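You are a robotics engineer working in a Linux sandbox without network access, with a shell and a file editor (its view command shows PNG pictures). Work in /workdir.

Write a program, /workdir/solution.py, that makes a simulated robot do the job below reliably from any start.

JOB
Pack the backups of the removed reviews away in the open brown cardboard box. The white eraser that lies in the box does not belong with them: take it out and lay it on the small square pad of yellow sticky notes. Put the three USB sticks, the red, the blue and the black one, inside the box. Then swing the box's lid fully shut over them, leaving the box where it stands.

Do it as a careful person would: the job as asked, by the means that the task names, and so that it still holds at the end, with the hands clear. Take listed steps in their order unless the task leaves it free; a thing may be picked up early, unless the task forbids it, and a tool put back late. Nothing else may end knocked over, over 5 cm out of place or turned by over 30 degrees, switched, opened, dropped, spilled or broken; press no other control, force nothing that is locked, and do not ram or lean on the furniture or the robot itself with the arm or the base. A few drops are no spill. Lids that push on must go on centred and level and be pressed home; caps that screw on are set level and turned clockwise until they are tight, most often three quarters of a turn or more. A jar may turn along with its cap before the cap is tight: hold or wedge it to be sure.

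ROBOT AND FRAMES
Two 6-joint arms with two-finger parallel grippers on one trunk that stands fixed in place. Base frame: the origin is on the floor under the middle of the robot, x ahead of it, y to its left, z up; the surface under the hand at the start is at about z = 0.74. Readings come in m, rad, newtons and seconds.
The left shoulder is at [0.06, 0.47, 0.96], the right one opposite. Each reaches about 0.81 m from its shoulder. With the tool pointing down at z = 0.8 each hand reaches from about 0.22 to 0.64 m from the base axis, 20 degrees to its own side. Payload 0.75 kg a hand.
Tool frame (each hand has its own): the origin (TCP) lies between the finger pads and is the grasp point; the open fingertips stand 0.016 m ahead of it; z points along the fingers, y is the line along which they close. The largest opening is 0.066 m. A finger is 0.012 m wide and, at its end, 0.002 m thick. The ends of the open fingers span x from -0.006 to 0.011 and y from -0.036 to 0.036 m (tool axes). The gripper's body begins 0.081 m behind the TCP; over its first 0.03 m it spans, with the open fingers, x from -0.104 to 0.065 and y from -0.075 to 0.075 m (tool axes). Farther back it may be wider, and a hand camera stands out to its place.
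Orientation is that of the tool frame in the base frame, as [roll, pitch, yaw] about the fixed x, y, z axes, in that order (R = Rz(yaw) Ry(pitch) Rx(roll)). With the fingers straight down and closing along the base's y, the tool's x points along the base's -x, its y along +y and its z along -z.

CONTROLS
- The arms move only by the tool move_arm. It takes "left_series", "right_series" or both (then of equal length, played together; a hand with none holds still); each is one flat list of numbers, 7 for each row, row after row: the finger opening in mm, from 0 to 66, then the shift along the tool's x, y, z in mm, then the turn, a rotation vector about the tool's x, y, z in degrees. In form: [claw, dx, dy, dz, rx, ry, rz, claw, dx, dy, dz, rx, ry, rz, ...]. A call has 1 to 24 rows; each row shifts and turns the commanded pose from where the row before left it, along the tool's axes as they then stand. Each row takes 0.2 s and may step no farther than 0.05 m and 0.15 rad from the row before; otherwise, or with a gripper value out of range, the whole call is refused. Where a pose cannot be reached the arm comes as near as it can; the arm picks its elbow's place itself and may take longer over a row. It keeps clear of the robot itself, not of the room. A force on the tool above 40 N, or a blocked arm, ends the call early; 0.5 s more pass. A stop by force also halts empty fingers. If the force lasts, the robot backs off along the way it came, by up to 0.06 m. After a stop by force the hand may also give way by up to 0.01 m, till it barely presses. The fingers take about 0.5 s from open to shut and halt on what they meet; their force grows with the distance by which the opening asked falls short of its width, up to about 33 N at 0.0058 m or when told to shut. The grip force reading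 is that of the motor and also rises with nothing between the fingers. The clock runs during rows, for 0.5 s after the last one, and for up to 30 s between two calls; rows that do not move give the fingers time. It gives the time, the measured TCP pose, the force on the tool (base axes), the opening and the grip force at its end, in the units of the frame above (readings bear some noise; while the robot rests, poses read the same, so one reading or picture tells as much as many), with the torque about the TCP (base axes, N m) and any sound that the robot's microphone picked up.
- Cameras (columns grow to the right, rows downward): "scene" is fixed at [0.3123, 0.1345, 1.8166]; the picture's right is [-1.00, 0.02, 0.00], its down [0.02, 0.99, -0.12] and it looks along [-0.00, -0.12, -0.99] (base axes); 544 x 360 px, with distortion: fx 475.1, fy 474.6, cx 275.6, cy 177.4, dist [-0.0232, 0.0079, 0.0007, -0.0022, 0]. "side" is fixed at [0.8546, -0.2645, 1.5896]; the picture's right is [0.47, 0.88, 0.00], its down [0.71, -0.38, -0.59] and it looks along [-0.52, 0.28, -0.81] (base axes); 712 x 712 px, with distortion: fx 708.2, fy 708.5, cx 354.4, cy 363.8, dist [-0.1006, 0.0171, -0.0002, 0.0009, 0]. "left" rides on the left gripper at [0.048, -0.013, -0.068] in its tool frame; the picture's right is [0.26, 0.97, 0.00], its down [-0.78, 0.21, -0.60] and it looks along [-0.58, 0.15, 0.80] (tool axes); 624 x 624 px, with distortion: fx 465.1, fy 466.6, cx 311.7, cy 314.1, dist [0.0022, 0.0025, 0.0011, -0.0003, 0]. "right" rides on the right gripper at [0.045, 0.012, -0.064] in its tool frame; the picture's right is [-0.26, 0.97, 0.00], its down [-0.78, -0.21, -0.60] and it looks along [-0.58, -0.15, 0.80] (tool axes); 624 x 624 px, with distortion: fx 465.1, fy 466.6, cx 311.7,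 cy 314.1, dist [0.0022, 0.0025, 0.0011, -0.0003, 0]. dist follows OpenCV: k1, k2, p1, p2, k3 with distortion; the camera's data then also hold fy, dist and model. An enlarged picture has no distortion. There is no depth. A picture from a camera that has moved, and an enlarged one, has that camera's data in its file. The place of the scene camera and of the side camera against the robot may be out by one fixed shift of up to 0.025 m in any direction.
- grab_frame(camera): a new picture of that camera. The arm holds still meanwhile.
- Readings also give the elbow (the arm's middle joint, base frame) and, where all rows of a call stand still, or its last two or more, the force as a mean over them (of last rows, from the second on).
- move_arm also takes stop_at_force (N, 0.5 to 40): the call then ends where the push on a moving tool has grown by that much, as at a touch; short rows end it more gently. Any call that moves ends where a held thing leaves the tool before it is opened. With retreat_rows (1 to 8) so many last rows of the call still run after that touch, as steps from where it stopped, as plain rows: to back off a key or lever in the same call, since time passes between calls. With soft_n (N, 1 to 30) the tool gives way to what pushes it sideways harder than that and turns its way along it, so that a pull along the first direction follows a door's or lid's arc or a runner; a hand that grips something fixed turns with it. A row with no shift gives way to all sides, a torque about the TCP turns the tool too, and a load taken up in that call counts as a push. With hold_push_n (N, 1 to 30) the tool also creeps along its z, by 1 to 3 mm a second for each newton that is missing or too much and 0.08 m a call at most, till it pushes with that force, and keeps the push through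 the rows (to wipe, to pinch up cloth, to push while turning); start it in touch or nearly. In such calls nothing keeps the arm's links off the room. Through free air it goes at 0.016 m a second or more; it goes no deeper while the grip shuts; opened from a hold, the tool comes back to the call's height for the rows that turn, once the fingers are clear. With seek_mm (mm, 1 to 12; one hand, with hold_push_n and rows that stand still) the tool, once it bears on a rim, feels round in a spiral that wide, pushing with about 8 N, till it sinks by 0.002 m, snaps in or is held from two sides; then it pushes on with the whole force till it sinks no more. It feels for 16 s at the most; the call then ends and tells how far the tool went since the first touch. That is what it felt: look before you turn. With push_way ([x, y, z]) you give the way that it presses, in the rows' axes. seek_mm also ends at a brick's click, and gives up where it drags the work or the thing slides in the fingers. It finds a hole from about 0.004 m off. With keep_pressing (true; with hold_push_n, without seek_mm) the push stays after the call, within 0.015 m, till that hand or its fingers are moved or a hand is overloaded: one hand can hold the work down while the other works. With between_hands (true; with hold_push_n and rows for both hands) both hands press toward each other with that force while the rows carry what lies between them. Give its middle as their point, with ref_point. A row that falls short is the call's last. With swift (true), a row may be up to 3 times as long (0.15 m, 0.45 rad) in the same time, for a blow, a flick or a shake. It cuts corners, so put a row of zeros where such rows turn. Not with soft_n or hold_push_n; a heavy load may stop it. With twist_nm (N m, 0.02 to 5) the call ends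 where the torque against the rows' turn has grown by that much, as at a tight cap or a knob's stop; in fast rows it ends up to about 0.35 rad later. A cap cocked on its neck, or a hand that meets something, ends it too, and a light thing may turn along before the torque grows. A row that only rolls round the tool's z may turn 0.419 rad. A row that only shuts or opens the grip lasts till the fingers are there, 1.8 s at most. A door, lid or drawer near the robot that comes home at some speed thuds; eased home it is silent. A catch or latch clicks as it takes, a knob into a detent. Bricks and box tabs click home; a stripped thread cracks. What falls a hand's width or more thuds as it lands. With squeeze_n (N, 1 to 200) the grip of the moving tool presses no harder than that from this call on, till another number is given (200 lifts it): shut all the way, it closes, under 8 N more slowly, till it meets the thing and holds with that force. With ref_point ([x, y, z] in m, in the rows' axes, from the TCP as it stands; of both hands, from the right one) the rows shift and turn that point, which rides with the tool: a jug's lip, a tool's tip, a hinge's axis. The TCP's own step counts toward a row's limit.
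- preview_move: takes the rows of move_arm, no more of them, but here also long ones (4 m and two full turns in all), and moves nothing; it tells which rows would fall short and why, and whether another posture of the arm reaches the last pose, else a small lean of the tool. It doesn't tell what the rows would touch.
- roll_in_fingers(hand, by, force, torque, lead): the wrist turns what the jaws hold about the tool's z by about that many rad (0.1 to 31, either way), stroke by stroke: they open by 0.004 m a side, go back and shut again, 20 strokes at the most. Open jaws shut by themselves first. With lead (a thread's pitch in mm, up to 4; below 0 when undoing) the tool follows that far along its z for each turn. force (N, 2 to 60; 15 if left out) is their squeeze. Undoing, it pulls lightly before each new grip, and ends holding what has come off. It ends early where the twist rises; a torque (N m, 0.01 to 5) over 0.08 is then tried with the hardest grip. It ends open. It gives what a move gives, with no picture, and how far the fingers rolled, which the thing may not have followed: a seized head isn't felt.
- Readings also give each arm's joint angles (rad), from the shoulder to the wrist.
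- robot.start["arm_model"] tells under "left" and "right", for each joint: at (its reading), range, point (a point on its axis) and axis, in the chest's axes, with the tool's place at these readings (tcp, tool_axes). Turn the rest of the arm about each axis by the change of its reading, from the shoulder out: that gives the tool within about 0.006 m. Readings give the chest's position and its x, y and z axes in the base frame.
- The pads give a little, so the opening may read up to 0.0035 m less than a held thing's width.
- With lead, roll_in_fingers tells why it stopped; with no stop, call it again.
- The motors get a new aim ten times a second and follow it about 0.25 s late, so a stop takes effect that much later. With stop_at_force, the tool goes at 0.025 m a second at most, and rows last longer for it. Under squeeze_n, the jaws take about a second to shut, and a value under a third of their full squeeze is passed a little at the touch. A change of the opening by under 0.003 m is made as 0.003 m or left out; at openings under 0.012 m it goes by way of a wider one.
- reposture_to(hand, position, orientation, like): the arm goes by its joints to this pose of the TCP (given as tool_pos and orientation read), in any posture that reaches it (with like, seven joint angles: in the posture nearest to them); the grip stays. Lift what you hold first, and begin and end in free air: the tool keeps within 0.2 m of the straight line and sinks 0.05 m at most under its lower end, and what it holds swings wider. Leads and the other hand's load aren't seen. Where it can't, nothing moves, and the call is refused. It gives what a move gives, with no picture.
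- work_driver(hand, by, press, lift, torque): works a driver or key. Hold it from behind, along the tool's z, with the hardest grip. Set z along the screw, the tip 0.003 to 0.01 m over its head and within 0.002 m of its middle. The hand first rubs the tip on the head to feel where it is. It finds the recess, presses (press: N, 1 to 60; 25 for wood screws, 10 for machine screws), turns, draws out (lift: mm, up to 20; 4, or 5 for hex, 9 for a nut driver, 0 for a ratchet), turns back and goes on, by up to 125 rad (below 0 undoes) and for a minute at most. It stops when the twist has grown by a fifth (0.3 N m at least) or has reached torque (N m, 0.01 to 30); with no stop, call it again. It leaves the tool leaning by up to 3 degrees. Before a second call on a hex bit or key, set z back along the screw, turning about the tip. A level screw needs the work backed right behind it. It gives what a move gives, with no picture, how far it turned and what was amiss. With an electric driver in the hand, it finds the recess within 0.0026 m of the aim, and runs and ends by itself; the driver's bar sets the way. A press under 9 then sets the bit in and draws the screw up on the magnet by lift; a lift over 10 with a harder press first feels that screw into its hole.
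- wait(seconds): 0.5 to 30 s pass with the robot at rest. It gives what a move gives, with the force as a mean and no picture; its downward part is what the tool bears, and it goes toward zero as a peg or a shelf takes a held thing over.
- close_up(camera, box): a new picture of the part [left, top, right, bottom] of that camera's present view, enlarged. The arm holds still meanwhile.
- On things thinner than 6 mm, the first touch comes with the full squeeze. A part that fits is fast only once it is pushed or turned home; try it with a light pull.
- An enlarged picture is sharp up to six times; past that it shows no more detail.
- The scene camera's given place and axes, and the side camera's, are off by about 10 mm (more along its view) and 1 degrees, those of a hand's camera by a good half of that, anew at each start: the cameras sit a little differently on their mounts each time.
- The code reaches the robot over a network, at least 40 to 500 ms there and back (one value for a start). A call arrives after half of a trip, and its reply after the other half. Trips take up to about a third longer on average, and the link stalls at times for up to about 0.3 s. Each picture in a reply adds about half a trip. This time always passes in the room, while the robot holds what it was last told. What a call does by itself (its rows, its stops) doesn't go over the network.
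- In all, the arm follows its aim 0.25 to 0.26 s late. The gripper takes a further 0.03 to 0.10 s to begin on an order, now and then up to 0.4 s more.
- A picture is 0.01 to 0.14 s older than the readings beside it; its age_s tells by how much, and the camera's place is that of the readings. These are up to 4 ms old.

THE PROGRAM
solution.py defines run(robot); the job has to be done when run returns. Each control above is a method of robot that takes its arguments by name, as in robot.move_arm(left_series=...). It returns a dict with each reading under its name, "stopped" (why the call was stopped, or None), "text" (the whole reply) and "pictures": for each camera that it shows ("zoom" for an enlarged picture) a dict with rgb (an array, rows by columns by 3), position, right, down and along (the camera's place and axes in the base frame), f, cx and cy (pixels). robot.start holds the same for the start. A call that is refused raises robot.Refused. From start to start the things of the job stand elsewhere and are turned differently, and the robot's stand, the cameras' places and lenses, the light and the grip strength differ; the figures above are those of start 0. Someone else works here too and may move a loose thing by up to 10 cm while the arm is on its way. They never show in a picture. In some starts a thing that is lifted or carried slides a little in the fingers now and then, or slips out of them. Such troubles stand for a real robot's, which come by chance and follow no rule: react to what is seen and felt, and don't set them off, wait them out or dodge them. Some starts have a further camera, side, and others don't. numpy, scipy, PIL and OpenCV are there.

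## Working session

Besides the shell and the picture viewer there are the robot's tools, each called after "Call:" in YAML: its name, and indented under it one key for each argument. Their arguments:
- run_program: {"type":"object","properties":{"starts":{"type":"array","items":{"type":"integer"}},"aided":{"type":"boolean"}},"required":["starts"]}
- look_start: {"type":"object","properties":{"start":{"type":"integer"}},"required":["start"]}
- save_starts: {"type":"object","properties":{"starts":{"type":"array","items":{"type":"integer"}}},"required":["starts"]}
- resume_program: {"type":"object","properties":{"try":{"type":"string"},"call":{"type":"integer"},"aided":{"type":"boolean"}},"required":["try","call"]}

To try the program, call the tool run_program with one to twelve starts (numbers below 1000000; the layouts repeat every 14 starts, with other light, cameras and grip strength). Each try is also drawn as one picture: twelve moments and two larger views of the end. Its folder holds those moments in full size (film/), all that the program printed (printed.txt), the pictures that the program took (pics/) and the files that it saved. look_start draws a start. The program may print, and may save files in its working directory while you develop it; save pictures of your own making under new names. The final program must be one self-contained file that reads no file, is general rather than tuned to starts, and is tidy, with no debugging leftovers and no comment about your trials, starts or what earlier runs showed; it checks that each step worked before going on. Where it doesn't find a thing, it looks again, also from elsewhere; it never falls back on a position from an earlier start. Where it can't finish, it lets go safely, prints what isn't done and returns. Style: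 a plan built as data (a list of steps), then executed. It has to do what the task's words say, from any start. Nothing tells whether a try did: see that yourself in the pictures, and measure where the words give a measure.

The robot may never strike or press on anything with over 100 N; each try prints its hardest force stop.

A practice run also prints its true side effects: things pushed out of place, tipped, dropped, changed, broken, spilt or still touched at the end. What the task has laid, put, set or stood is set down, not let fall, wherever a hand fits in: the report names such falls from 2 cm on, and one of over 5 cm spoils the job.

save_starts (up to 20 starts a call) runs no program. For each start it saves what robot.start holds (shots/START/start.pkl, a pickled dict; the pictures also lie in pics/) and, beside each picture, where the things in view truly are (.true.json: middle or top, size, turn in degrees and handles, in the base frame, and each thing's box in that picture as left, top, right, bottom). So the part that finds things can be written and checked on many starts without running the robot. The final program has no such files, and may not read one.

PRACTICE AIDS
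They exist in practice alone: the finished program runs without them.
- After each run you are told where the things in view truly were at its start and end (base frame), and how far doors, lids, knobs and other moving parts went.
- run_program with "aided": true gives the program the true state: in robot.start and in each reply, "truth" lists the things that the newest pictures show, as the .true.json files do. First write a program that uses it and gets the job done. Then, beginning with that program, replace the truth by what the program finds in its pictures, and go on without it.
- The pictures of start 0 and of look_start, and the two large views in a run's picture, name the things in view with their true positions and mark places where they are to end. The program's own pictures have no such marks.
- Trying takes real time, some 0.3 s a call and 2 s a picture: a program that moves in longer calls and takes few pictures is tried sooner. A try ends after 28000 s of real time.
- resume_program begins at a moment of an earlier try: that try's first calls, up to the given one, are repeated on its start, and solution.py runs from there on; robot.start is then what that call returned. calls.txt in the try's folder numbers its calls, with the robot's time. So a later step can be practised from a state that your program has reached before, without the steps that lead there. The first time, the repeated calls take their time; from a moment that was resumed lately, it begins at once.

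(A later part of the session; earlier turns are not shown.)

View /workdir/v/a.png

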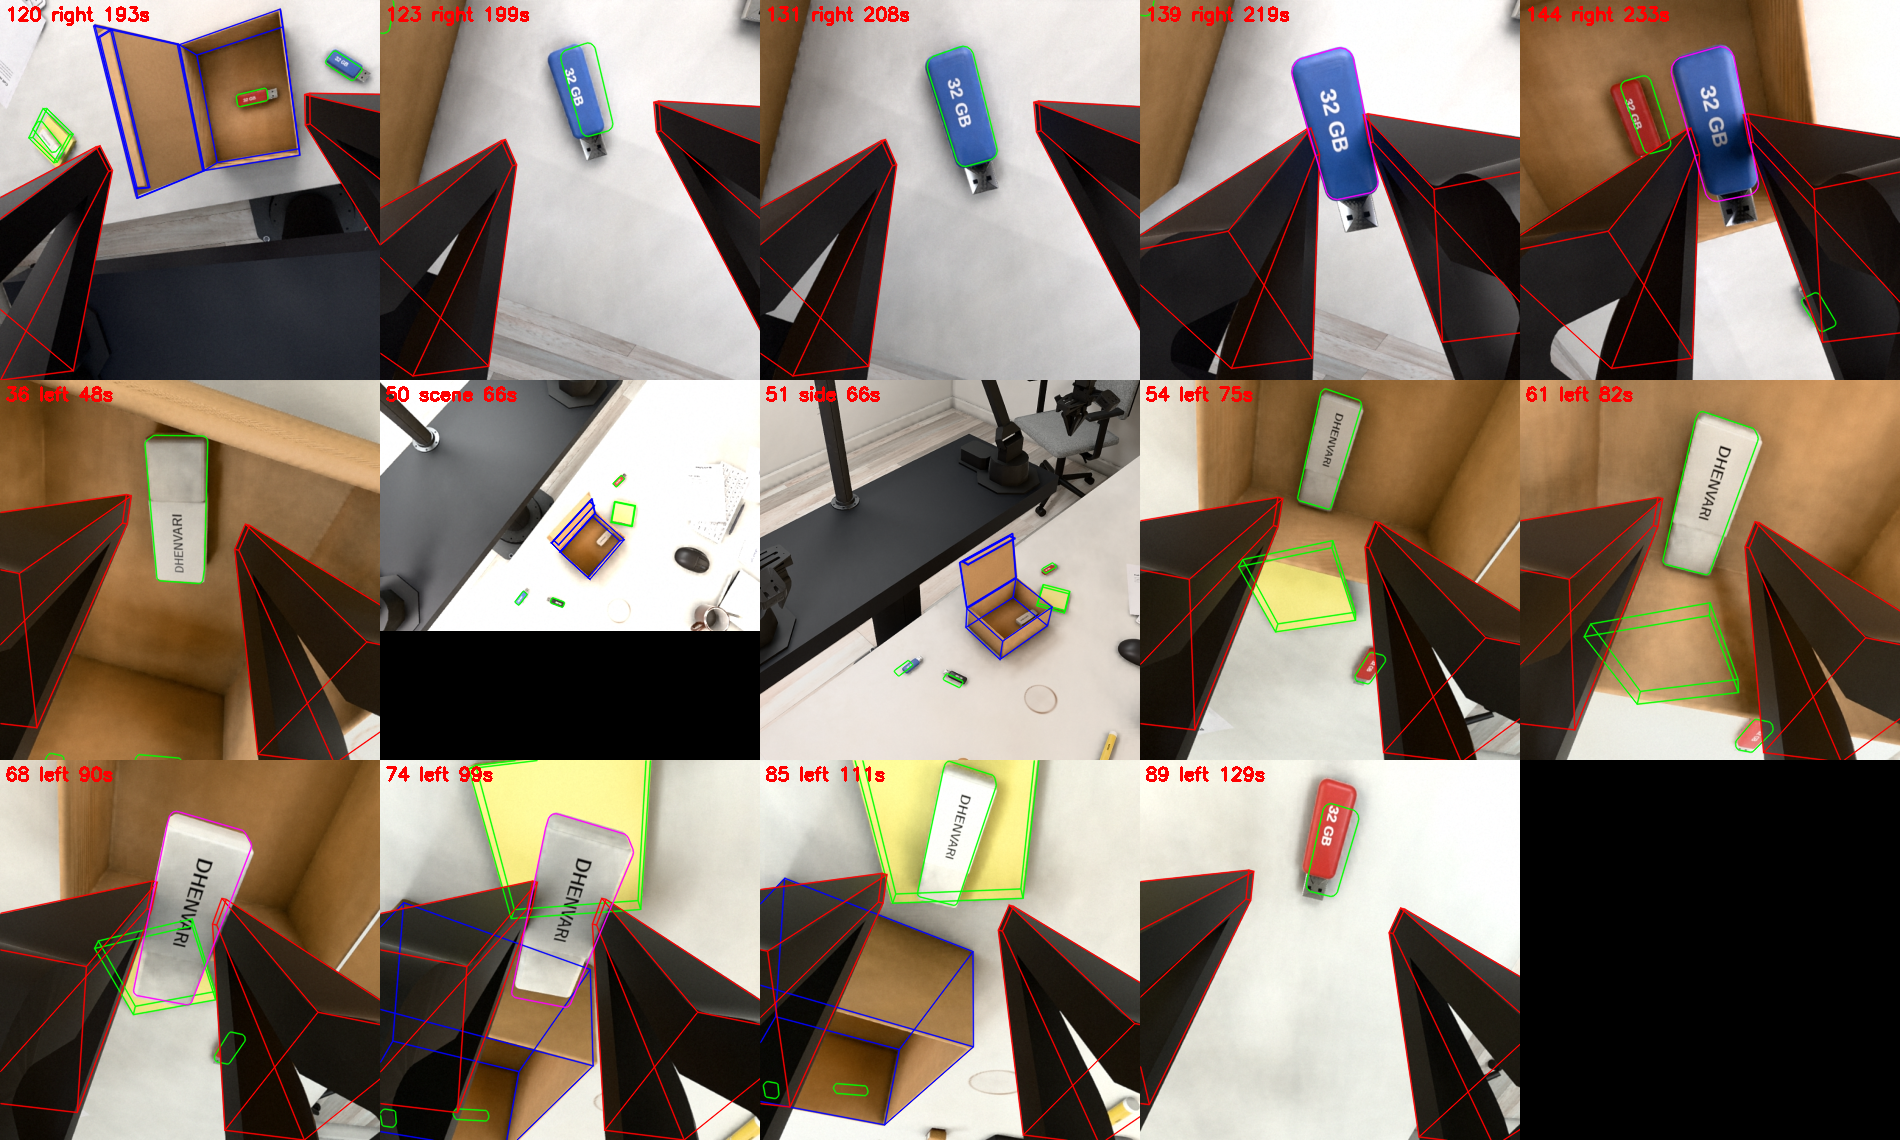

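```bash
cd /workdir && ls && wc -l src/*.py && cat src/10_core.py src/20_vision.py
```

```text
boxm.py
build.py
camfit.pkl
col.py
errm.py
evv.py
fing0.py
fing1.py
fing2.py
fit0.py
fr.py
geo.py
lib.py
mont.py
ov.py
pics
pl.sh
runs
shape.py
shots
show1.py
solution.py
src
src_011
start0
sub.py
t1.py
t2.py
t3.py
t4.py
t5.py
t6.py
t7.py
tab.py
v
vw.py
  177 src/10_core.py
  226 src/20_vision.py
  280 src/30_world.py
  429 src/40_plan.py
  141 src/50_arm.py
  398 src/60_job.py
   61 src/base0.py
   38 src/dev.py
   10 src/x1.py
 1760 total
"""Clear the eraser out of the cardboard box, pack the three USB sticks and shut the lid.

The outlines of the box and the small things are fitted in the pictures.  One filter
keeps their places together with the errors of the arms and the cameras, so every
picture also calibrates the robot.  Grips, set-downs and paths are chosen by their
clearance, and the job itself is the list of steps in PLAN at the end of the file.
"""
import collections
import contextlib
import copy
import itertools

import cv2
import numpy as np
from scipy.spatial.transform import Rotation

# ---------------------------------------------------------------- sizes (m, rad)

DESK = 0.74
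HANDS = ("left", "right")
STICKS = ("red stick", "blue stick", "black stick")
SIZE = {"eraser": (0.062, 0.022, 0.012), "pad": (0.076, 0.076, 0.010), "box": (0.172, 0.130, 0.074),
        **{name: (0.0455, 0.018, 0.009) for name in STICKS}}
ROUNDING = {"eraser": 0.002, "pad": 0.0, "box": 0.0, **{name: 0.004 for name in STICKS}}    # radius of the edges
PLUG = 0.0125                             # a stick's plug stands out this far from its coloured body
WALL, FLOOR = 0.003, 0.004                # thickness of the box's walls and floor
HINGE = np.array([0.0, 0.0665, 0.077])    # in the box's frame, whose x runs along the hinge
LID = ((-0.086, -0.134, -0.002), (0.086, 0.0, 0.0))         # corners, in the frame of the hinge
FLAP = ((-0.0763, -0.132, -0.019), (0.0763, -0.130, 0.0))
LID_OPEN = np.radians(105)
TIP = np.array([0.004, 0.0, 0.016])       # midway between the fingertips, in the tool frame
UP = np.array([0.0, 0.0, 1.0])


class Failed(Exception):
    """A step did not work; the text says what was seen or felt."""


# ---------------------------------------------------------------- geometry

def turn(vector):
    """Rotation matrices for rotation vectors."""
    vector = np.asarray(vector, float)
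    return cv2.Rodrigues(vector)[0] if vector.ndim == 1 else Rotation.from_rotvec(vector).as_matrix()


def about(axis, angle):
    """Rotation matrices about the coordinate axis 0, 1 or 2."""
    matrix = np.zeros(np.shape(angle) + (3, 3))
    i, j = (axis + 1) % 3, (axis + 2) % 3
    matrix[..., axis, axis] = 1
    matrix[..., i, i] = matrix[..., j, j] = np.cos(angle)
    matrix[..., j, i] = np.sin(angle)
    matrix[..., i, j] = -np.sin(angle)
    return matrix


def pose(position=(0, 0, 0), rotation=np.eye(3)):
    """4 x 4 poses from positions and rotation matrices."""
    position = np.asarray(position, float)
    out = np.zeros(np.broadcast_shapes(position.shape[:-1], rotation.shape[:-2]) + (4, 4))
    out[..., :3, :3], out[..., :3, 3], out[..., 3, 3] = rotation, position, 1
    return out


def shift(six):
    """The pose for a shift and a rotation vector."""
    return pose(six[:3], turn(six[3:]))


def moved(frame, offset):
    """The poses, shifted along the base's axes."""
    return pose(frame[..., :3, 3] + offset, frame[..., :3, :3])


def inverse(frame):
    back = np.swapaxes(frame[..., :3, :3], -1, -2)
    return pose(-(back @ frame[..., :3, 3:])[..., 0], back)


def apply(frame, points):
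    return np.asarray(points) @ np.swapaxes(frame[..., :3, :3], -1, -2) + frame[..., None, :3, 3]


def length(vectors):
    return np.linalg.norm(vectors, axis=-1)


def rotation_vector(matrix):
    return Rotation.from_matrix(matrix).as_rotvec()


def between(one, other, share):
    """The pose that share of the way from one pose to the other."""
    step = inverse(one) @ other
    return one @ shift(np.r_[step[:3, 3], rotation_vector(step[:3, :3])] * share)


def wrap(angle, period=2 * np.pi):
    return (angle + period / 2) % period - period / 2


def cuboid(low, high):
    return np.array(list(itertools.product(*zip(low, high))), float)


def upright(size):
    """The lowest and highest corner of a cuboid that stands on its frame's origin."""
    return (-size[0] / 2, -size[1] / 2, 0.0), (size[0] / 2, size[1] / 2, size[2])


def core(name):
    """The corners of the block that, grown by the thing's rounding, gives its shape."""
    low, high = upright(SIZE[name])
    return cuboid(np.add(low, ROUNDING[name]), np.subtract(high, ROUNDING[name]))


def lid_frame(angle):
    """The hinge's frame in that of the box, with the lid so far open."""
    return pose(HINGE, about(0, -np.asarray(angle)))


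def finger_corners(opening):
    """The eight corners of the tapering end of each finger, in the tool frame."""
    one = np.vstack([cuboid((-0.0012, 0.0002), (0.0088, 0.0017)), cuboid((-0.0212, 0.006), (0.020, 0.026))])
    one = np.c_[one + (0, opening / 2), np.repeat([TIP[2], -0.04], 4)]
    return np.vstack([one, one * (1, -1, 1)])


class Chain:
    """Kinematics of one arm, in closed form.  Angles count about the base's own senses."""

    def __init__(self, start, hand):
        model = start["arm_model"][hand]
        points = np.array(model["point"])
        upper, fore = points[3] - points[1], points[5] - points[3]
        self.shoulder = points[1] + start["chest position"]
        self.upper, self.fore, self.palm = length(upper), length(fore), length(model["tcp"] - points[5])
        self.reach = self.upper + self.fore
        crank = np.arccos(upper[2] / self.upper) - model["at"][1]
        limits = np.delete(model["range"], 2, axis=0) + np.array([0, crank, -crank, 0, 0, 0])[:, None]
        spare = np.array([0.2, 0.05, 0.1, 0.2, 0.1, 0.15])
        self.low, self.high = limits[:, 0] + spare, limits[:, 1] - spare

    def wrist(self, tool):
        """From the shoulder to the wrist."""
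        return tool[..., :3, 3] - self.palm * tool[..., :3, 2] - self.shoulder

    def solve(self, tool):
        """Joint angles for tool poses, elbow up."""
        wrist = self.wrist(tool)
        span = np.clip(length(wrist), 0.05, self.reach - 1e-5)
        azimuth = np.arctan2(wrist[..., 1], wrist[..., 0])
        slope = np.arctan2(length(wrist[..., :2]), wrist[..., 2])
        rise = np.arccos((self.upper ** 2 + span ** 2 - self.fore ** 2) / (2 * self.upper * span))
        drop = np.arccos((self.fore ** 2 + span ** 2 - self.upper ** 2) / (2 * self.fore * span))
        m = np.swapaxes(about(2, azimuth) @ about(1, slope + drop), -1, -2) @ tool[..., :3, :3]
        return np.stack([azimuth, slope - rise, rise + drop, np.arctan2(m[..., 1, 2], m[..., 0, 2]),
                         np.arccos(np.clip(m[..., 2, 2], -1, 1)), np.arctan2(m[..., 2, 1], -m[..., 2, 0])], -1)

    def links(self, q):
        """Poses of the forearm and the wrist link, both at the wrist's middle, and of the tool."""
        upper = about(2, q[..., 0]) @ about(1, q[..., 1])
        fore = upper @ about(1, q[..., 2]) @ about(2, q[..., 3])
        palm = fore @ about(1, q[..., 4])
        wrist = self.shoulder + self.upper * upper[..., 2] + self.fore * fore[..., 2]
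        return pose(wrist, fore), pose(wrist, palm), pose(wrist + self.palm * palm[..., 2], palm @ about(2, q[..., 5]))

    def tool(self, q):
        return self.links(q)[2]

    def strain(self, q):
        """How far the angles lie outside the range in which the arm works well; 0 inside it."""
        low = np.maximum(self.low, (-1.9, -1.0, 0.30, -1.5, 0.35, -np.pi))
        high = np.minimum(self.high, (1.9, np.pi, 2.6, 1.5, np.pi, np.pi))
        return (np.maximum(low - q, 0) + np.maximum(q - high, 0)).sum(-1)


# ---------------------------------------------------------------- pictures

NEAR = 0.02
CIRCLE = about(2, np.arange(16) * np.pi / 8)[:, 0, :2]


def desk_colour(rgb):
    """The colour of the white desk: that of the bright, nearly grey pixels."""
    pixels = rgb[::4, ::4].reshape(-1, 3) + 4.0
    level = pixels.mean(1)
    greyish = (level > np.percentile(level, 60)) & (pixels.max(1) < 1.35 * pixels.min(1))
    return np.median(pixels[greyish] if greyish.sum() > 50 else pixels, axis=0)


class View:
    """One picture: the pose that its camera reports, its lens and its colours."""

    def __init__(self, camera, picture, cast=None):
        self.camera = camera
        axes = np.stack([picture["right"], picture["down"], picture["along"]], 1)
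        self.read = pose(picture["position"], Rotation.from_matrix(axes).as_matrix())
        focal = picture["f"], picture.get("fy", picture["f"])
        self.lens = np.array([[focal[0], 0, picture["cx"]], [0, focal[1], picture["cy"]], [0, 0, 1]])
        self.dist = np.array(picture.get("dist", np.zeros(5)), float)
        white = desk_colour(picture["rgb"])
        self.cast = white / white.mean() if cast is None else cast
        image = (cv2.GaussianBlur(picture["rgb"], (0, 0), 0.6) + np.float32(4)) / np.float32(self.cast)
        self.image = image / np.float32(max(np.percentile(image[::4, ::4].mean(2), 85), 150))
        self.size = np.array(image.shape[1::-1])
        self.hidden = np.zeros(image.shape[:2], np.uint8)
        self.evidence_cache = {}

    def project(self, corners, rounding=0.0):
        """For each block of eight corners in the camera's frame, pixels whose hull is its picture.

        A single block may be grown by rounding.  What lies behind the lens is cut off.
        """
        blocks = len(corners) // 8
        if rounding:
            x, y, z = corners.mean(0)
            across = np.array([(z, 0, -x), (-x * y, x * x + z * z, -y * z)])
            corners = (corners + rounding * (CIRCLE @ (across / length(across)[:, None]))[:, None]).reshape(-1, 3)
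        if corners[:, 2].min() < NEAR:
            index = np.arange(len(corners))
            neighbours = index[:, None] ^ (1, 2, 4)
            ahead = corners[neighbours[index, corners[neighbours, 2].argmax(1)]]
            share = np.clip((NEAR - corners[:, 2]) / np.maximum(ahead[:, 2] - corners[:, 2], 1e-6), 0, 1)
            corners = corners + share[:, None] * (ahead - corners)
        x, y = (corners[:, :2] / np.maximum(corners[:, 2:], NEAR)).T
        k1, k2, p1, p2 = self.dist[:4]
        r2 = x * x + y * y
        near = r2 < 1.5
        gain = 1 + near * (k1 * r2 + k2 * r2 * r2)
        u = x * gain + near * (2 * p1 * x * y + p2 * (r2 + 2 * x * x))
        v = y * gain + near * (p1 * (r2 + 2 * y * y) + 2 * p2 * x * y)
        return np.stack([u, v], -1).reshape(blocks, -1, 2) * self.lens.diagonal()[:2] + self.lens[:2, 2]

    def on_level(self, camera, pixels, height):
        """Where the rays through the pixels meet a level plane."""
        rays = cv2.undistortPoints(np.asarray(pixels, float).reshape(-1, 1, 2), self.lens, self.dist)[:, 0]
        rays = np.c_[rays, np.ones(len(rays))] @ camera[:3, :3].T
        return camera[:3, 3] + rays * (height - camera[2, 3]) / np.minimum(rays[:, 2:], -1e-3)

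    def paint(self, parts, scale=1.0):
        """A mask of convex parts, as project gives them."""
        mask = np.zeros(np.int32(self.size[::-1] * scale), np.uint8)
        for part in np.clip(parts * scale, -3e4, 3e4):
            cv2.fillConvexPoly(mask, cv2.convexHull(np.int32(part * 16)), 1, shift=4)
        return mask

    def hide(self, corners, margin):
        """Masks convex parts given in the camera's frame, and so many pixels round them."""
        self.hidden |= cv2.dilate(self.paint(self.project(corners)), np.ones((margin, margin), np.uint8))

    def evidence(self, name):
        """For each pixel: 1 where it has the thing's colour, -1 where not, 0 where it cannot be told."""
        if name not in self.evidence_cache:
            red, green, blue = np.moveaxis(self.image, 2, 0)
            warm, gold, level = np.log(red / green), np.log(green / blue), (red + green + blue) / 3
            brown = np.minimum(np.minimum((warm - 0.12) / 0.07, (gold - 0.17) / 0.09), (gold - 0.55 * warm) / 0.05)
            murk = 5 * np.maximum(0.2 - level, 0)
            tests = {
                "box": lambda: [brown],
                "pad": lambda: [(gold - 0.17) / 0.08, (0.14 + 0.05 * gold - warm) / 0.04, (level - 0.35) / 0.1],
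                "eraser": lambda: [(0.24 - gold) / 0.08, (gold + 0.15) / 0.05, (0.3 - warm) / 0.1, (level - 0.24) / 0.08],
                "red stick": lambda: [(warm - 0.33) / 0.15, (0.55 * warm - gold) / 0.08],
                "blue stick": lambda: [(-gold - 0.16) / 0.08, (0.05 - warm) / 0.08],
                "black stick": lambda: [(0.48 - level) / 0.12, (0.26 + murk - gold) / 0.08, (gold + 0.2 + murk / 3) / 0.08, (0.3 + murk / 2 - warm) / 0.1],
                "fingers": lambda: [(0.45 - level) / 0.2, np.maximum(-brown, (0.22 - level) / 0.05)],
            }
            found = np.clip(np.min(tests[name](), axis=0), -1, 1)
            if name == "box":
                found[(level < 0.15) | ((level < 0.42) & (found < 0))] = 0
            self.evidence_cache[name] = found
        return np.float32(self.evidence_cache[name] * (self.hidden == 0))


def extent(parts):
    return np.ptp(parts.reshape(-1, 2), axis=0).max()


def outline(parts):
    """Points along the outline of a union of convex parts, with their normals and the ends of their edges."""
    corners, spacing, rows = parts.reshape(-1, 2), np.clip(extent(parts) / 25, 1.5, 8), []
    hulls = [cv2.convexHull(np.float32(part), returnPoints=False)[:, 0] + k * len(part) for k, part in enumerate(parts)]
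    for hull in hulls:
        others = [np.float32(corners[other]) for other in hulls if other is not hull]
        for i, j in zip(hull, np.roll(hull, -1)):
            edge = corners[j] - corners[i]
            count = int(min(length(edge) / spacing + 0.25, 80))
            normal = np.array([edge[1], -edge[0]]) / max(length(edge), 1e-6)
            normal *= np.sign(normal @ (corners[i] - corners[hull].mean(0)))
            for point in corners[i] + np.outer(np.arange(count) + 0.5, edge) / max(count, 1):
                if all(cv2.pointPolygonTest(other, tuple(point + 2 * normal), False) < 0 for other in others):
                    rows.append((*point, *normal, i, j))
    rows = np.array(rows).reshape(-1, 6)
    return rows[:, :2], rows[:, 2:4], rows[:, 4:].astype(int)


def across_edges(image, points, normals, steps):
    """The image's values so many pixels outward from each of the points."""
    grid = np.float32(points[:, None] + np.asarray(steps)[:, None] * normals[:, None])
    return cv2.remap(image, grid[..., 0], grid[..., 1], cv2.INTER_LINEAR, borderValue=0)


def match_edges(view, evidence, parts, span):
    """Seeks the thing's edge up to span pixels across its expected outline: the sharpest step near where its colour ends."""
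    points, normals, ends = outline(parts)
    if not len(ends):
        return points, normals, ends
    width, slack = int(np.clip(span // 3, 3, 8)), int(np.clip(extent(parts) / 25, 1, 6))
    reach, steps = span + slack + width, np.arange(-span, span + 1)
    sums = np.cumsum(across_edges(evidence, points, normals, np.arange(-reach - 1, reach + 1)), axis=1)
    inside = (sums[:, width:-width - 1] - sums[:, :-2 * width - 1]) / width
    outside = (sums[:, width + 1:-width] - sums[:, 2 * width + 1:]) / width
    change = (inside + outside) * (inside > 0.35) * (outside > 0.35)
    change = cv2.dilate(change, np.ones((1, 2 * slack + 1), np.uint8))[:, slack:-slack]
    profile = np.sqrt(across_edges(view.image, points, normals, np.arange(-span - 2, span + 3)))
    sharpness = length(profile[:, 4:] + profile[:, 3:-1] - profile[:, 1:-3] - profile[:, :-4])
    best = (change * np.sqrt(sharpness) * (1 - 0.3 * (steps / span) ** 2)).argmax(1)
    points = points + normals * steps[best, None]
    profile = across_edges(view.image, points, normals, np.arange(-3, 4))
    contrast = profile[:, 0] - profile[:, -1]
    inner = np.einsum("nkc,nc->nk", profile - profile[:, -1:], contrast) / ((contrast ** 2).sum(1, keepdims=True) + 1e-6)
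    points += normals * (np.clip(inner, 0, 1).sum(1, keepdims=True) - 3.5)
    good = (change[np.arange(len(best)), best] > 0.8) & (points > 4).all(1) & (points < view.size - 5).all(1)
    return points[good], normals[good], ends[good]


def count_visible(evidence, parts):
    """The number of outline points at which the picture can tell the thing from its ground."""
    points, normals, _ = outline(parts)
    if not len(points):
        return 0
    inside, outside = across_edges(evidence, points, normals, (-3, 3)).T
    return int(((inside != 0) & (outside < 0)).sum())


def edge_errors(parts, matches):
    """How many pixels the model's edges lie outside the matched ones."""
    points, normals, ends = matches
    one, other = parts.reshape(-1, 2)[ends.T]
    across = (other - one)[:, ::-1] * (1, -1) / length(other - one)[:, None]
    return ((one - points) * across).sum(1) * np.sign((across * normals).sum(1))


Fit = collections.namedtuple("Fit", "mean cov fitting visible chi_square")


def fit_outline(view, evidence, draw, mean, cov, first=None, span=None):
    """Finds the parameters, of that prior mean and cov, for which draw() gives the outline in the picture.

    The search begins at the parts first and goes span pixels far; by default as far as the prior allows.
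    The result also counts the outline's points that fit and those that could.
    """
    root = np.linalg.cholesky(cov + 1e-12 * np.eye(len(mean)))
    z, parts = np.zeros(len(mean)), draw(mean)
    if span is None:
        spread = sum((draw(mean + column).mean((0, 1)) - parts.mean((0, 1))) ** 2 for column in root.T)
        span = int(np.clip(2.5 * np.sqrt(spread.max()), 6, min(60, max(0.4 * extent(parts), 6))))
    parts, spans = parts if first is None else first, [span]
    while spans[-1] > 4:
        spans.append(max(int(spans[-1] * 0.6), 4))
    for span in spans + [4]:
        matches = match_edges(view, evidence, parts, span)
        if len(matches[0]) < 8:
            return Fit(mean, cov, 0, 0, 0.0)
        errors = edge_errors(draw(mean + root @ z), matches)
        jacobian = np.stack([edge_errors(draw(mean + root @ (z + 1e-3 * e)), matches) - errors for e in np.eye(len(z))], 1) / 1e-3
        scale, weight = span / 5, np.ones(len(errors))
        noise = scale * max(1.0, len(errors) / 30) ** 0.5
        for _ in range(8):
            information = jacobian.T @ (jacobian * weight[:, None]) / noise ** 2 + np.eye(len(z))
            step = -np.linalg.solve(information, jacobian.T @ (weight * errors) / noise ** 2 + z)
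            weight = 1 / (1 + ((errors + jacobian @ step) / scale) ** 2)
        z = z + step
        parts = draw(mean + root @ z)
    fitting = int((np.abs(edge_errors(parts, matches)) < 1.5).sum())
    return Fit(mean + root @ z, root @ np.linalg.inv(information) @ root.T, fitting, count_visible(evidence, parts), z @ z)


def best_shift(view, evidence, parts, span):
    """The shift of at most span pixels at which the parts cover the most evidence, and that amount."""
    scale = 0.25 if extent(parts) > 150 else 0.5
    mask = np.float32(view.paint(parts, scale))
    small = cv2.resize(evidence, mask.shape[::-1], interpolation=cv2.INTER_AREA)
    pad = int(span * scale)
    cover = cv2.matchTemplate(np.pad(small, pad), mask, cv2.TM_CCORR)
    _, amount, _, place = cv2.minMaxLoc(cover)
    return (np.array(place) - pad) / scale, amount / scale ** 2


def fit_grip(view, name, lens, grip):
    """The pose in the tool frame of a held thing, which may have slid or turned between the fingers."""
    def slid(x):
        return pose(TIP + x[:3], turn(x[3:])) @ pose(-TIP) @ grip

    def draw(x):
        return view.project(apply(lens @ slid(x), core(name)), ROUNDING[name])

    spread = np.diag(np.square([0.006, 0.0007, 0.002, 0.02, 0.1, 0.02]))
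    fit = fit_outline(view, view.evidence(name), draw, np.zeros(6), spread, span=36)
    LOG("grip", name, *fit[2:4], "%.1f" % fit.chi_square, fit.mean)  #DEV
    return slid(fit.mean) if fit.fitting > max(20, 0.6 * fit.visible) and fit.chi_square < 30 else grip
```

```bash
cd /workdir && cat src/30_world.py
```

```text
# ---------------------------------------------------------------- what is known

# Standard deviations of: joint offsets, the shift and turn of the arm's foot, those of the hand.
ARM_ERROR = np.r_[0.02, 0.015, 0.02, 0.04, 0.045, 0.05, [0.005] * 3, [0.006] * 3, [0.0025] * 3, [0.005] * 3]
FIXED_CAMERA_ERROR = np.r_[0.015, 0.015, 0.02, [0.018] * 3]
MOUNT_ERROR = np.r_[[0.005] * 3, [0.006] * 3]
PICTURE_ERROR = np.r_[[0.0005] * 3, [0.002] * 3]


class World:
    """A Kalman filter over the errors of arms and cameras and the places of the things.

    A thing's state is x, y, yaw and, for the box, the lid's angle, else the height of its foot.
    """

    def __init__(self, start):
        self.mean, self.cov, self.slots = np.zeros(0), np.zeros((0, 0)), {}
        self.chain = {hand: Chain(start, hand) for hand in HANDS}
        self.fixed = [camera for camera in ("scene", "side") if camera in start["pictures"]]
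        self.cast, self.read_mount, self.mount, self.mounted = {}, {}, {}, set()
        self.reserved = {}    # stick: the place kept free for it, in the box's frame
        for camera, picture in start["pictures"].items():
            view = View(camera, picture)
            self.cast[camera] = view.cast
            if camera in HANDS:
                self.read_mount[camera] = self.mount[camera] = inverse(read_tool(start, camera)) @ view.read
                self.begin(camera, np.zeros(18), ARM_ERROR)
            else:
                self.begin(camera, np.zeros(6), FIXED_CAMERA_ERROR)

    def begin(self, name, mean, sigma):
        """Starts the estimate of something afresh."""
        if name not in self.slots:
            self.slots[name] = len(self.mean) + np.arange(len(mean))
            self.mean, self.cov = np.r_[self.mean, mean], np.pad(self.cov, (0, len(mean)))
        slot = self.slots[name]
        self.mean[slot], self.cov[slot, :], self.cov[:, slot] = mean, 0, 0
        self.loosen(name, sigma)

    def loosen(self, name, sigma):
        self.cov[self.slots[name], self.slots[name]] += np.square(sigma)

    def lay(self, name, frame):
        """Notes that a thing was let go of at about this pose."""
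        state = (*frame[:2, 3], np.arctan2(frame[1, 0], frame[0, 0]), self.floor_at(frame[:3, 3], name))
        self.begin(name, state, (0.008, 0.008, 0.15, 0.0005))

    def set_lid(self, angle):
        self.mean[self.slots["box"][3]] = angle

    def copy(self):
        twin = copy.copy(self)
        twin.mean, twin.cov, twin.slots = self.mean.copy(), self.cov.copy(), dict(self.slots)
        return twin

    def restore(self, twin):
        self.mean, self.cov, self.slots = twin.mean.copy(), twin.cov.copy(), dict(twin.slots)

    def forget(self, name):
        self.slots.pop(name, None)

    def __contains__(self, name):
        return name in self.slots

    def __getitem__(self, name):
        return self.mean[self.slots[name]].copy()

    def frame(self, name, state=None):
        """The pose of a thing's foot."""
        x, y, yaw, last = self[name] if state is None else state
        return pose((x, y, DESK if name == "box" else DESK + last), about(2, yaw))

    def corners(self, name, state=None):
        """The corners of a thing's blocks."""
        state = self[name] if state is None else state
        points = core(name)
        if name == "box":
            points = np.vstack([points, apply(lid_frame(state[3]), np.vstack([cuboid(*LID), cuboid(*FLAP)]))])
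        return apply(self.frame(name, state), points)

    def in_box(self, point, margin=0.0):
        local = apply(inverse(self.frame("box")), [(*point[:2], DESK)])[0]
        return bool((np.abs(local[:2]) < np.array(SIZE["box"][:2]) / 2 - margin).all())

    def foot(self, hand, error):
        shoulder = self.chain[hand].shoulder
        return pose(shoulder) @ shift(error[6:12]) @ pose(-shoulder)

    def true_tool(self, hand, read, error=None):
        """Where the tool truly is when it reads so."""
        chain, error = self.chain[hand], self[hand] if error is None else error
        q = chain.solve(read)
        plain, offset = chain.tool(np.stack([q, q + error[:6]]))
        return self.foot(hand, error) @ offset @ inverse(plain) @ read @ shift(error[12:])

    def joints(self, hand, tool):
        """The joint angles, as they would read, at which the tool truly has these poses."""
        error = self[hand]
        return self.chain[hand].solve(inverse(self.foot(hand, error)) @ tool @ inverse(shift(error[12:]))) - error[:6]

    def links(self, hand, q):
        """True poses of forearm, wrist link and tool at these joint readings."""
        error = self[hand]
        fore, palm, tool = (self.foot(hand, error) @ link for link in self.chain[hand].links(q + error[:6]))
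        return fore, palm, tool @ shift(error[12:])

    def strain(self, hand, q):
        """How far joint readings lie outside the arm's good range, as read or in truth."""
        chain = self.chain[hand]
        return np.maximum(chain.strain(q), chain.strain(q + self[hand][:6] * (0, 0, 1, 0, 0, 0)))

    def camera(self, view, error=None):
        """The true pose of the camera that took a picture."""
        name = view.camera
        if name in HANDS:
            return self.true_tool(name, view.read @ inverse(self.read_mount[name]), error) @ self.mount[name]
        return view.read @ shift(self[name] if error is None else error)

    def pixels(self, view, name, state=None):
        return view.project(apply(inverse(self.camera(view)), self.corners(name, state)), ROUNDING[name])

    def fit_mount(self, view, opening):
        """Finds where a hand's camera sits from the outline of the fingers."""
        def draw(error):
            return view.project(apply(inverse(self.read_mount[view.camera] @ shift(error)), finger_corners(opening)))

        evidence, first = view.evidence("fingers"), draw(np.zeros(6))
        first = first + best_shift(view, evidence, first, 80)[0]
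        fit = fit_outline(view, evidence, draw, np.zeros(6), np.diag(MOUNT_ERROR ** 2), first, 40)
        if fit.fitting >= 60:
            self.mount[view.camera] = self.read_mount[view.camera] @ shift(fit.mean)
            self.mounted.add(view.camera)
        LOG("mount", view.camera, fit.fitting, fit.mean)  #DEV

    def evidence(self, view, name, inside):
        """The thing's evidence, without what the box hides of things inside or outside it."""
        if name == "box" or "box" not in self:
            return view.evidence(name)
        box = self.pixels(view, "box")
        hidden = view.paint(box[1:] if inside else box)
        if inside:
            hidden |= 1 - view.paint(box[:1, 1::2])
        reach = 3 + 2 * int(min(extent(box) / 60, 8))
        return view.evidence(name) * (cv2.dilate(hidden, np.ones((reach, reach), np.uint8)) == 0)

    def floor_at(self, point, name):
        """The height over the desk of what a thing at this point lies on."""
        if "box" in self and self.in_box(point):
            return FLOOR
        if name != "pad" and "pad" in self and length(point[:2] - self["pad"][:2]) < SIZE["pad"][0] / 2:
            return SIZE["pad"][2]
        return 0.0

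    def candidates(self, view, name):
        """States of the blobs that have the thing's colour and size, best first."""
        camera, size, found = self.camera(view), np.array(SIZE[name]), []
        for inside in (False, True):
            mask = np.uint8(self.evidence(view, name, inside) > 0.1)
            mask = cv2.morphologyEx(mask, cv2.MORPH_CLOSE, np.ones((3, 3), np.uint8))
            contours, family = cv2.findContours(mask, cv2.RETR_CCOMP, cv2.CHAIN_APPROX_SIMPLE)
            for k, contour in enumerate(contours):
                if family[0, k, 3] >= 0 or cv2.contourArea(contour) < 20:
                    continue
                hull = cv2.convexHull(contour)[:, 0]
                rim = view.on_level(camera, hull, DESK + inside * FLOOR + size[2] / 2)[:, :2]
                middle, sides, angle = cv2.minAreaRect(np.float32(rim * 1000))
                middle, yaw = np.array(middle) / 1000, np.radians(angle + 90 * (sides[1] > sides[0]))
                ratio = np.sort(sides)[::-1] / 1000 / size[:2]
                solid = cv2.contourArea(contour) / cv2.contourArea(hull)
                if (0.75 < ratio[0] < 1.4 and 0.45 < ratio[1] < 1.2 + 1.4 * size[2] / size[1] and solid > 0.6
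                        and within_reach(middle) and inside == ("box" in self and self.in_box(middle))):
                    found.append((length(np.log(ratio)), np.r_[middle, yaw, self.floor_at(middle, name)]))
        return [state for _, state in sorted(found, key=lambda entry: entry[0])]

    def spot(self, view, name, near=None):
        """Looks for a small thing anywhere in a picture, nearest to a point first.  Tells whether it is there."""
        states = self.candidates(view, name)
        if near is not None:
            states.sort(key=lambda state: length(state[:2] - near[:2]))
        for state in states[:4]:
            kept = self.copy()
            self.begin(name, state, (0.02, 0.02, 0.3, 0.0005))
            if self.fuse(view, name):
                return True
            self.restore(kept)
        return False

    def box_guesses(self, views, lids):
        """A few unlike states of the box that cover the brown best in all the pictures; the first gives their place."""
        point, scored, guesses = self.brown_spot(views[0]), [], []
        camera = self.camera(views[0])
        for yaw, lid in itertools.product(np.radians(np.arange(0, 360, 6)), lids if point is not None else ()):
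            state, score = np.r_[point[:2], yaw, lid], 0.0
            for view in views:
                parts = self.pixels(view, "box", state)
                offset, cover = best_shift(view, view.evidence("box"), parts, 0.22 * view.lens[0, 0])
                score += cover / max(np.maximum(view.evidence("box"), 0).sum(), 1000)
                if view is views[0]:
                    ends = view.on_level(camera, parts.mean((0, 1)) + np.outer((0, 1), offset), DESK + 0.09)
                    state[:2] += (ends[1] - ends[0])[:2]
            scored.append((score, state))
        for _, state in sorted(scored, key=lambda entry: -entry[0]):
            if len(guesses) < 3 and all(length(wrap(state[2:] - guess[2:])) > 0.6 for guess in guesses):
                guesses.append(state)
        return guesses

    def brown_spot(self, view):
        """The middle of the largest patch of cardboard within reach, or None."""
        _, _, stats, middles = cv2.connectedComponentsWithStats(np.uint8(view.evidence("box") > 0.3))
        camera = self.camera(view)
        for k in 1 + np.argsort(-stats[1:, cv2.CC_STAT_AREA])[:5]:
            point = view.on_level(camera, middles[k], DESK + 0.08)[0]
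            area = stats[k, cv2.CC_STAT_AREA] * (length(point - camera[:3, 3]) / view.lens[0, 0]) ** 2
            if area > 0.006 and within_reach(point):
                return point
        return None

    def fuse_box(self, view, span=0):
        """Takes in the box's outline, which may lie up to span pixels from where it is expected."""
        first = self.pixels(view, "box")
        if span:
            first = first + best_shift(view, view.evidence("box"), first, span)[0]
        return self.fuse(view, "box", first, 24 if view.camera in HANDS else 8)

    def box_misfit(self, view):
        """The share of the box's picture that disagrees with its estimate, but for a thin rim."""
        evidence, mask = view.evidence("box"), view.paint(self.pixels(view, "box"))
        rim = np.ones((11 if view.camera in HANDS else 5,) * 2, np.uint8)
        ring = cv2.dilate(mask, rim, iterations=12) > cv2.dilate(mask, rim)
        wrong = (evidence[cv2.erode(mask, rim) > 0] < -0.5).sum() + (evidence[ring] > 0.5).sum()
        return wrong / max((evidence[mask > 0] != 0).sum(), 0.04 * mask.size if view.camera in HANDS else 500)

    def fuse(self, view, name, first=None, span=None):
        """Fits a thing's outline in a picture and takes it in.  Tells whether it agreed with the estimate."""
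        slots = np.r_[self.slots[view.camera], self.slots[name]]
        count = len(self.slots[view.camera])
        lookup = {}

        def draw(x):
            key = x[:count].tobytes()
            if key not in lookup:
                lookup[key] = self.camera(view, x[:count])
            return view.project(apply(inverse(lookup[key] @ shift(x[-6:])), self.corners(name, x[count:-6])), ROUNDING[name])

        mean, prior = np.r_[self.mean[slots], np.zeros(6)], self.cov[np.ix_(slots, slots)]
        cov = np.diag(np.r_[np.zeros(len(slots)), PICTURE_ERROR ** 2])
        cov[:-6, :-6] = prior
        evidence = self.evidence(view, name, name != "box" and "box" in self and self.in_box(self[name]))
        fit = fit_outline(view, evidence, draw, mean, cov, first, span)
        if name in STICKS and fit.fitting < 0.9 * fit.visible:    # a dark plug may have been taken for the body's end
            x, y, yaw, height = fit.mean[count:-6]
            for slide in (-PLUG, PLUG):
                first = draw(np.r_[fit.mean[:count], x + slide * np.cos(yaw), y + slide * np.sin(yaw), yaw, height, fit.mean[-6:]])
                fit = max(fit, fit_outline(view, evidence, draw, mean, cov, first, int(4 + extent(first) / 20)), key=lambda fit: fit.fitting)
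        LOG("fuse", view.camera, name, *fit[2:4], round(fit.chi_square, 1))  #DEV
        if fit.fitting < max(14, 0.5 * fit.visible) or fit.chi_square > 40:
            return False
        gain = np.linalg.solve(prior + 1e-12 * np.eye(len(slots)), self.cov[slots]).T
        self.mean += gain @ (fit.mean - mean)[:-6]
        self.cov -= gain @ (prior - fit.cov[:-6, :-6]) @ gain.T
        self.cov = (self.cov + self.cov.T) / 2
        return True


def read_tool(reply, hand):
    return pose(reply[hand + "_tool_pos"], Rotation.from_euler("xyz", reply[hand + "_orientation"]).as_matrix())


def within_reach(point):
    return 0.15 < point[0] < 0.72 and abs(point[1]) < 0.62



def nearest_hand(point):
    return "left" if point[1] > 0 else "right"


def other_hand(hand):
    return HANDS[1 - HANDS.index(hand)]
```

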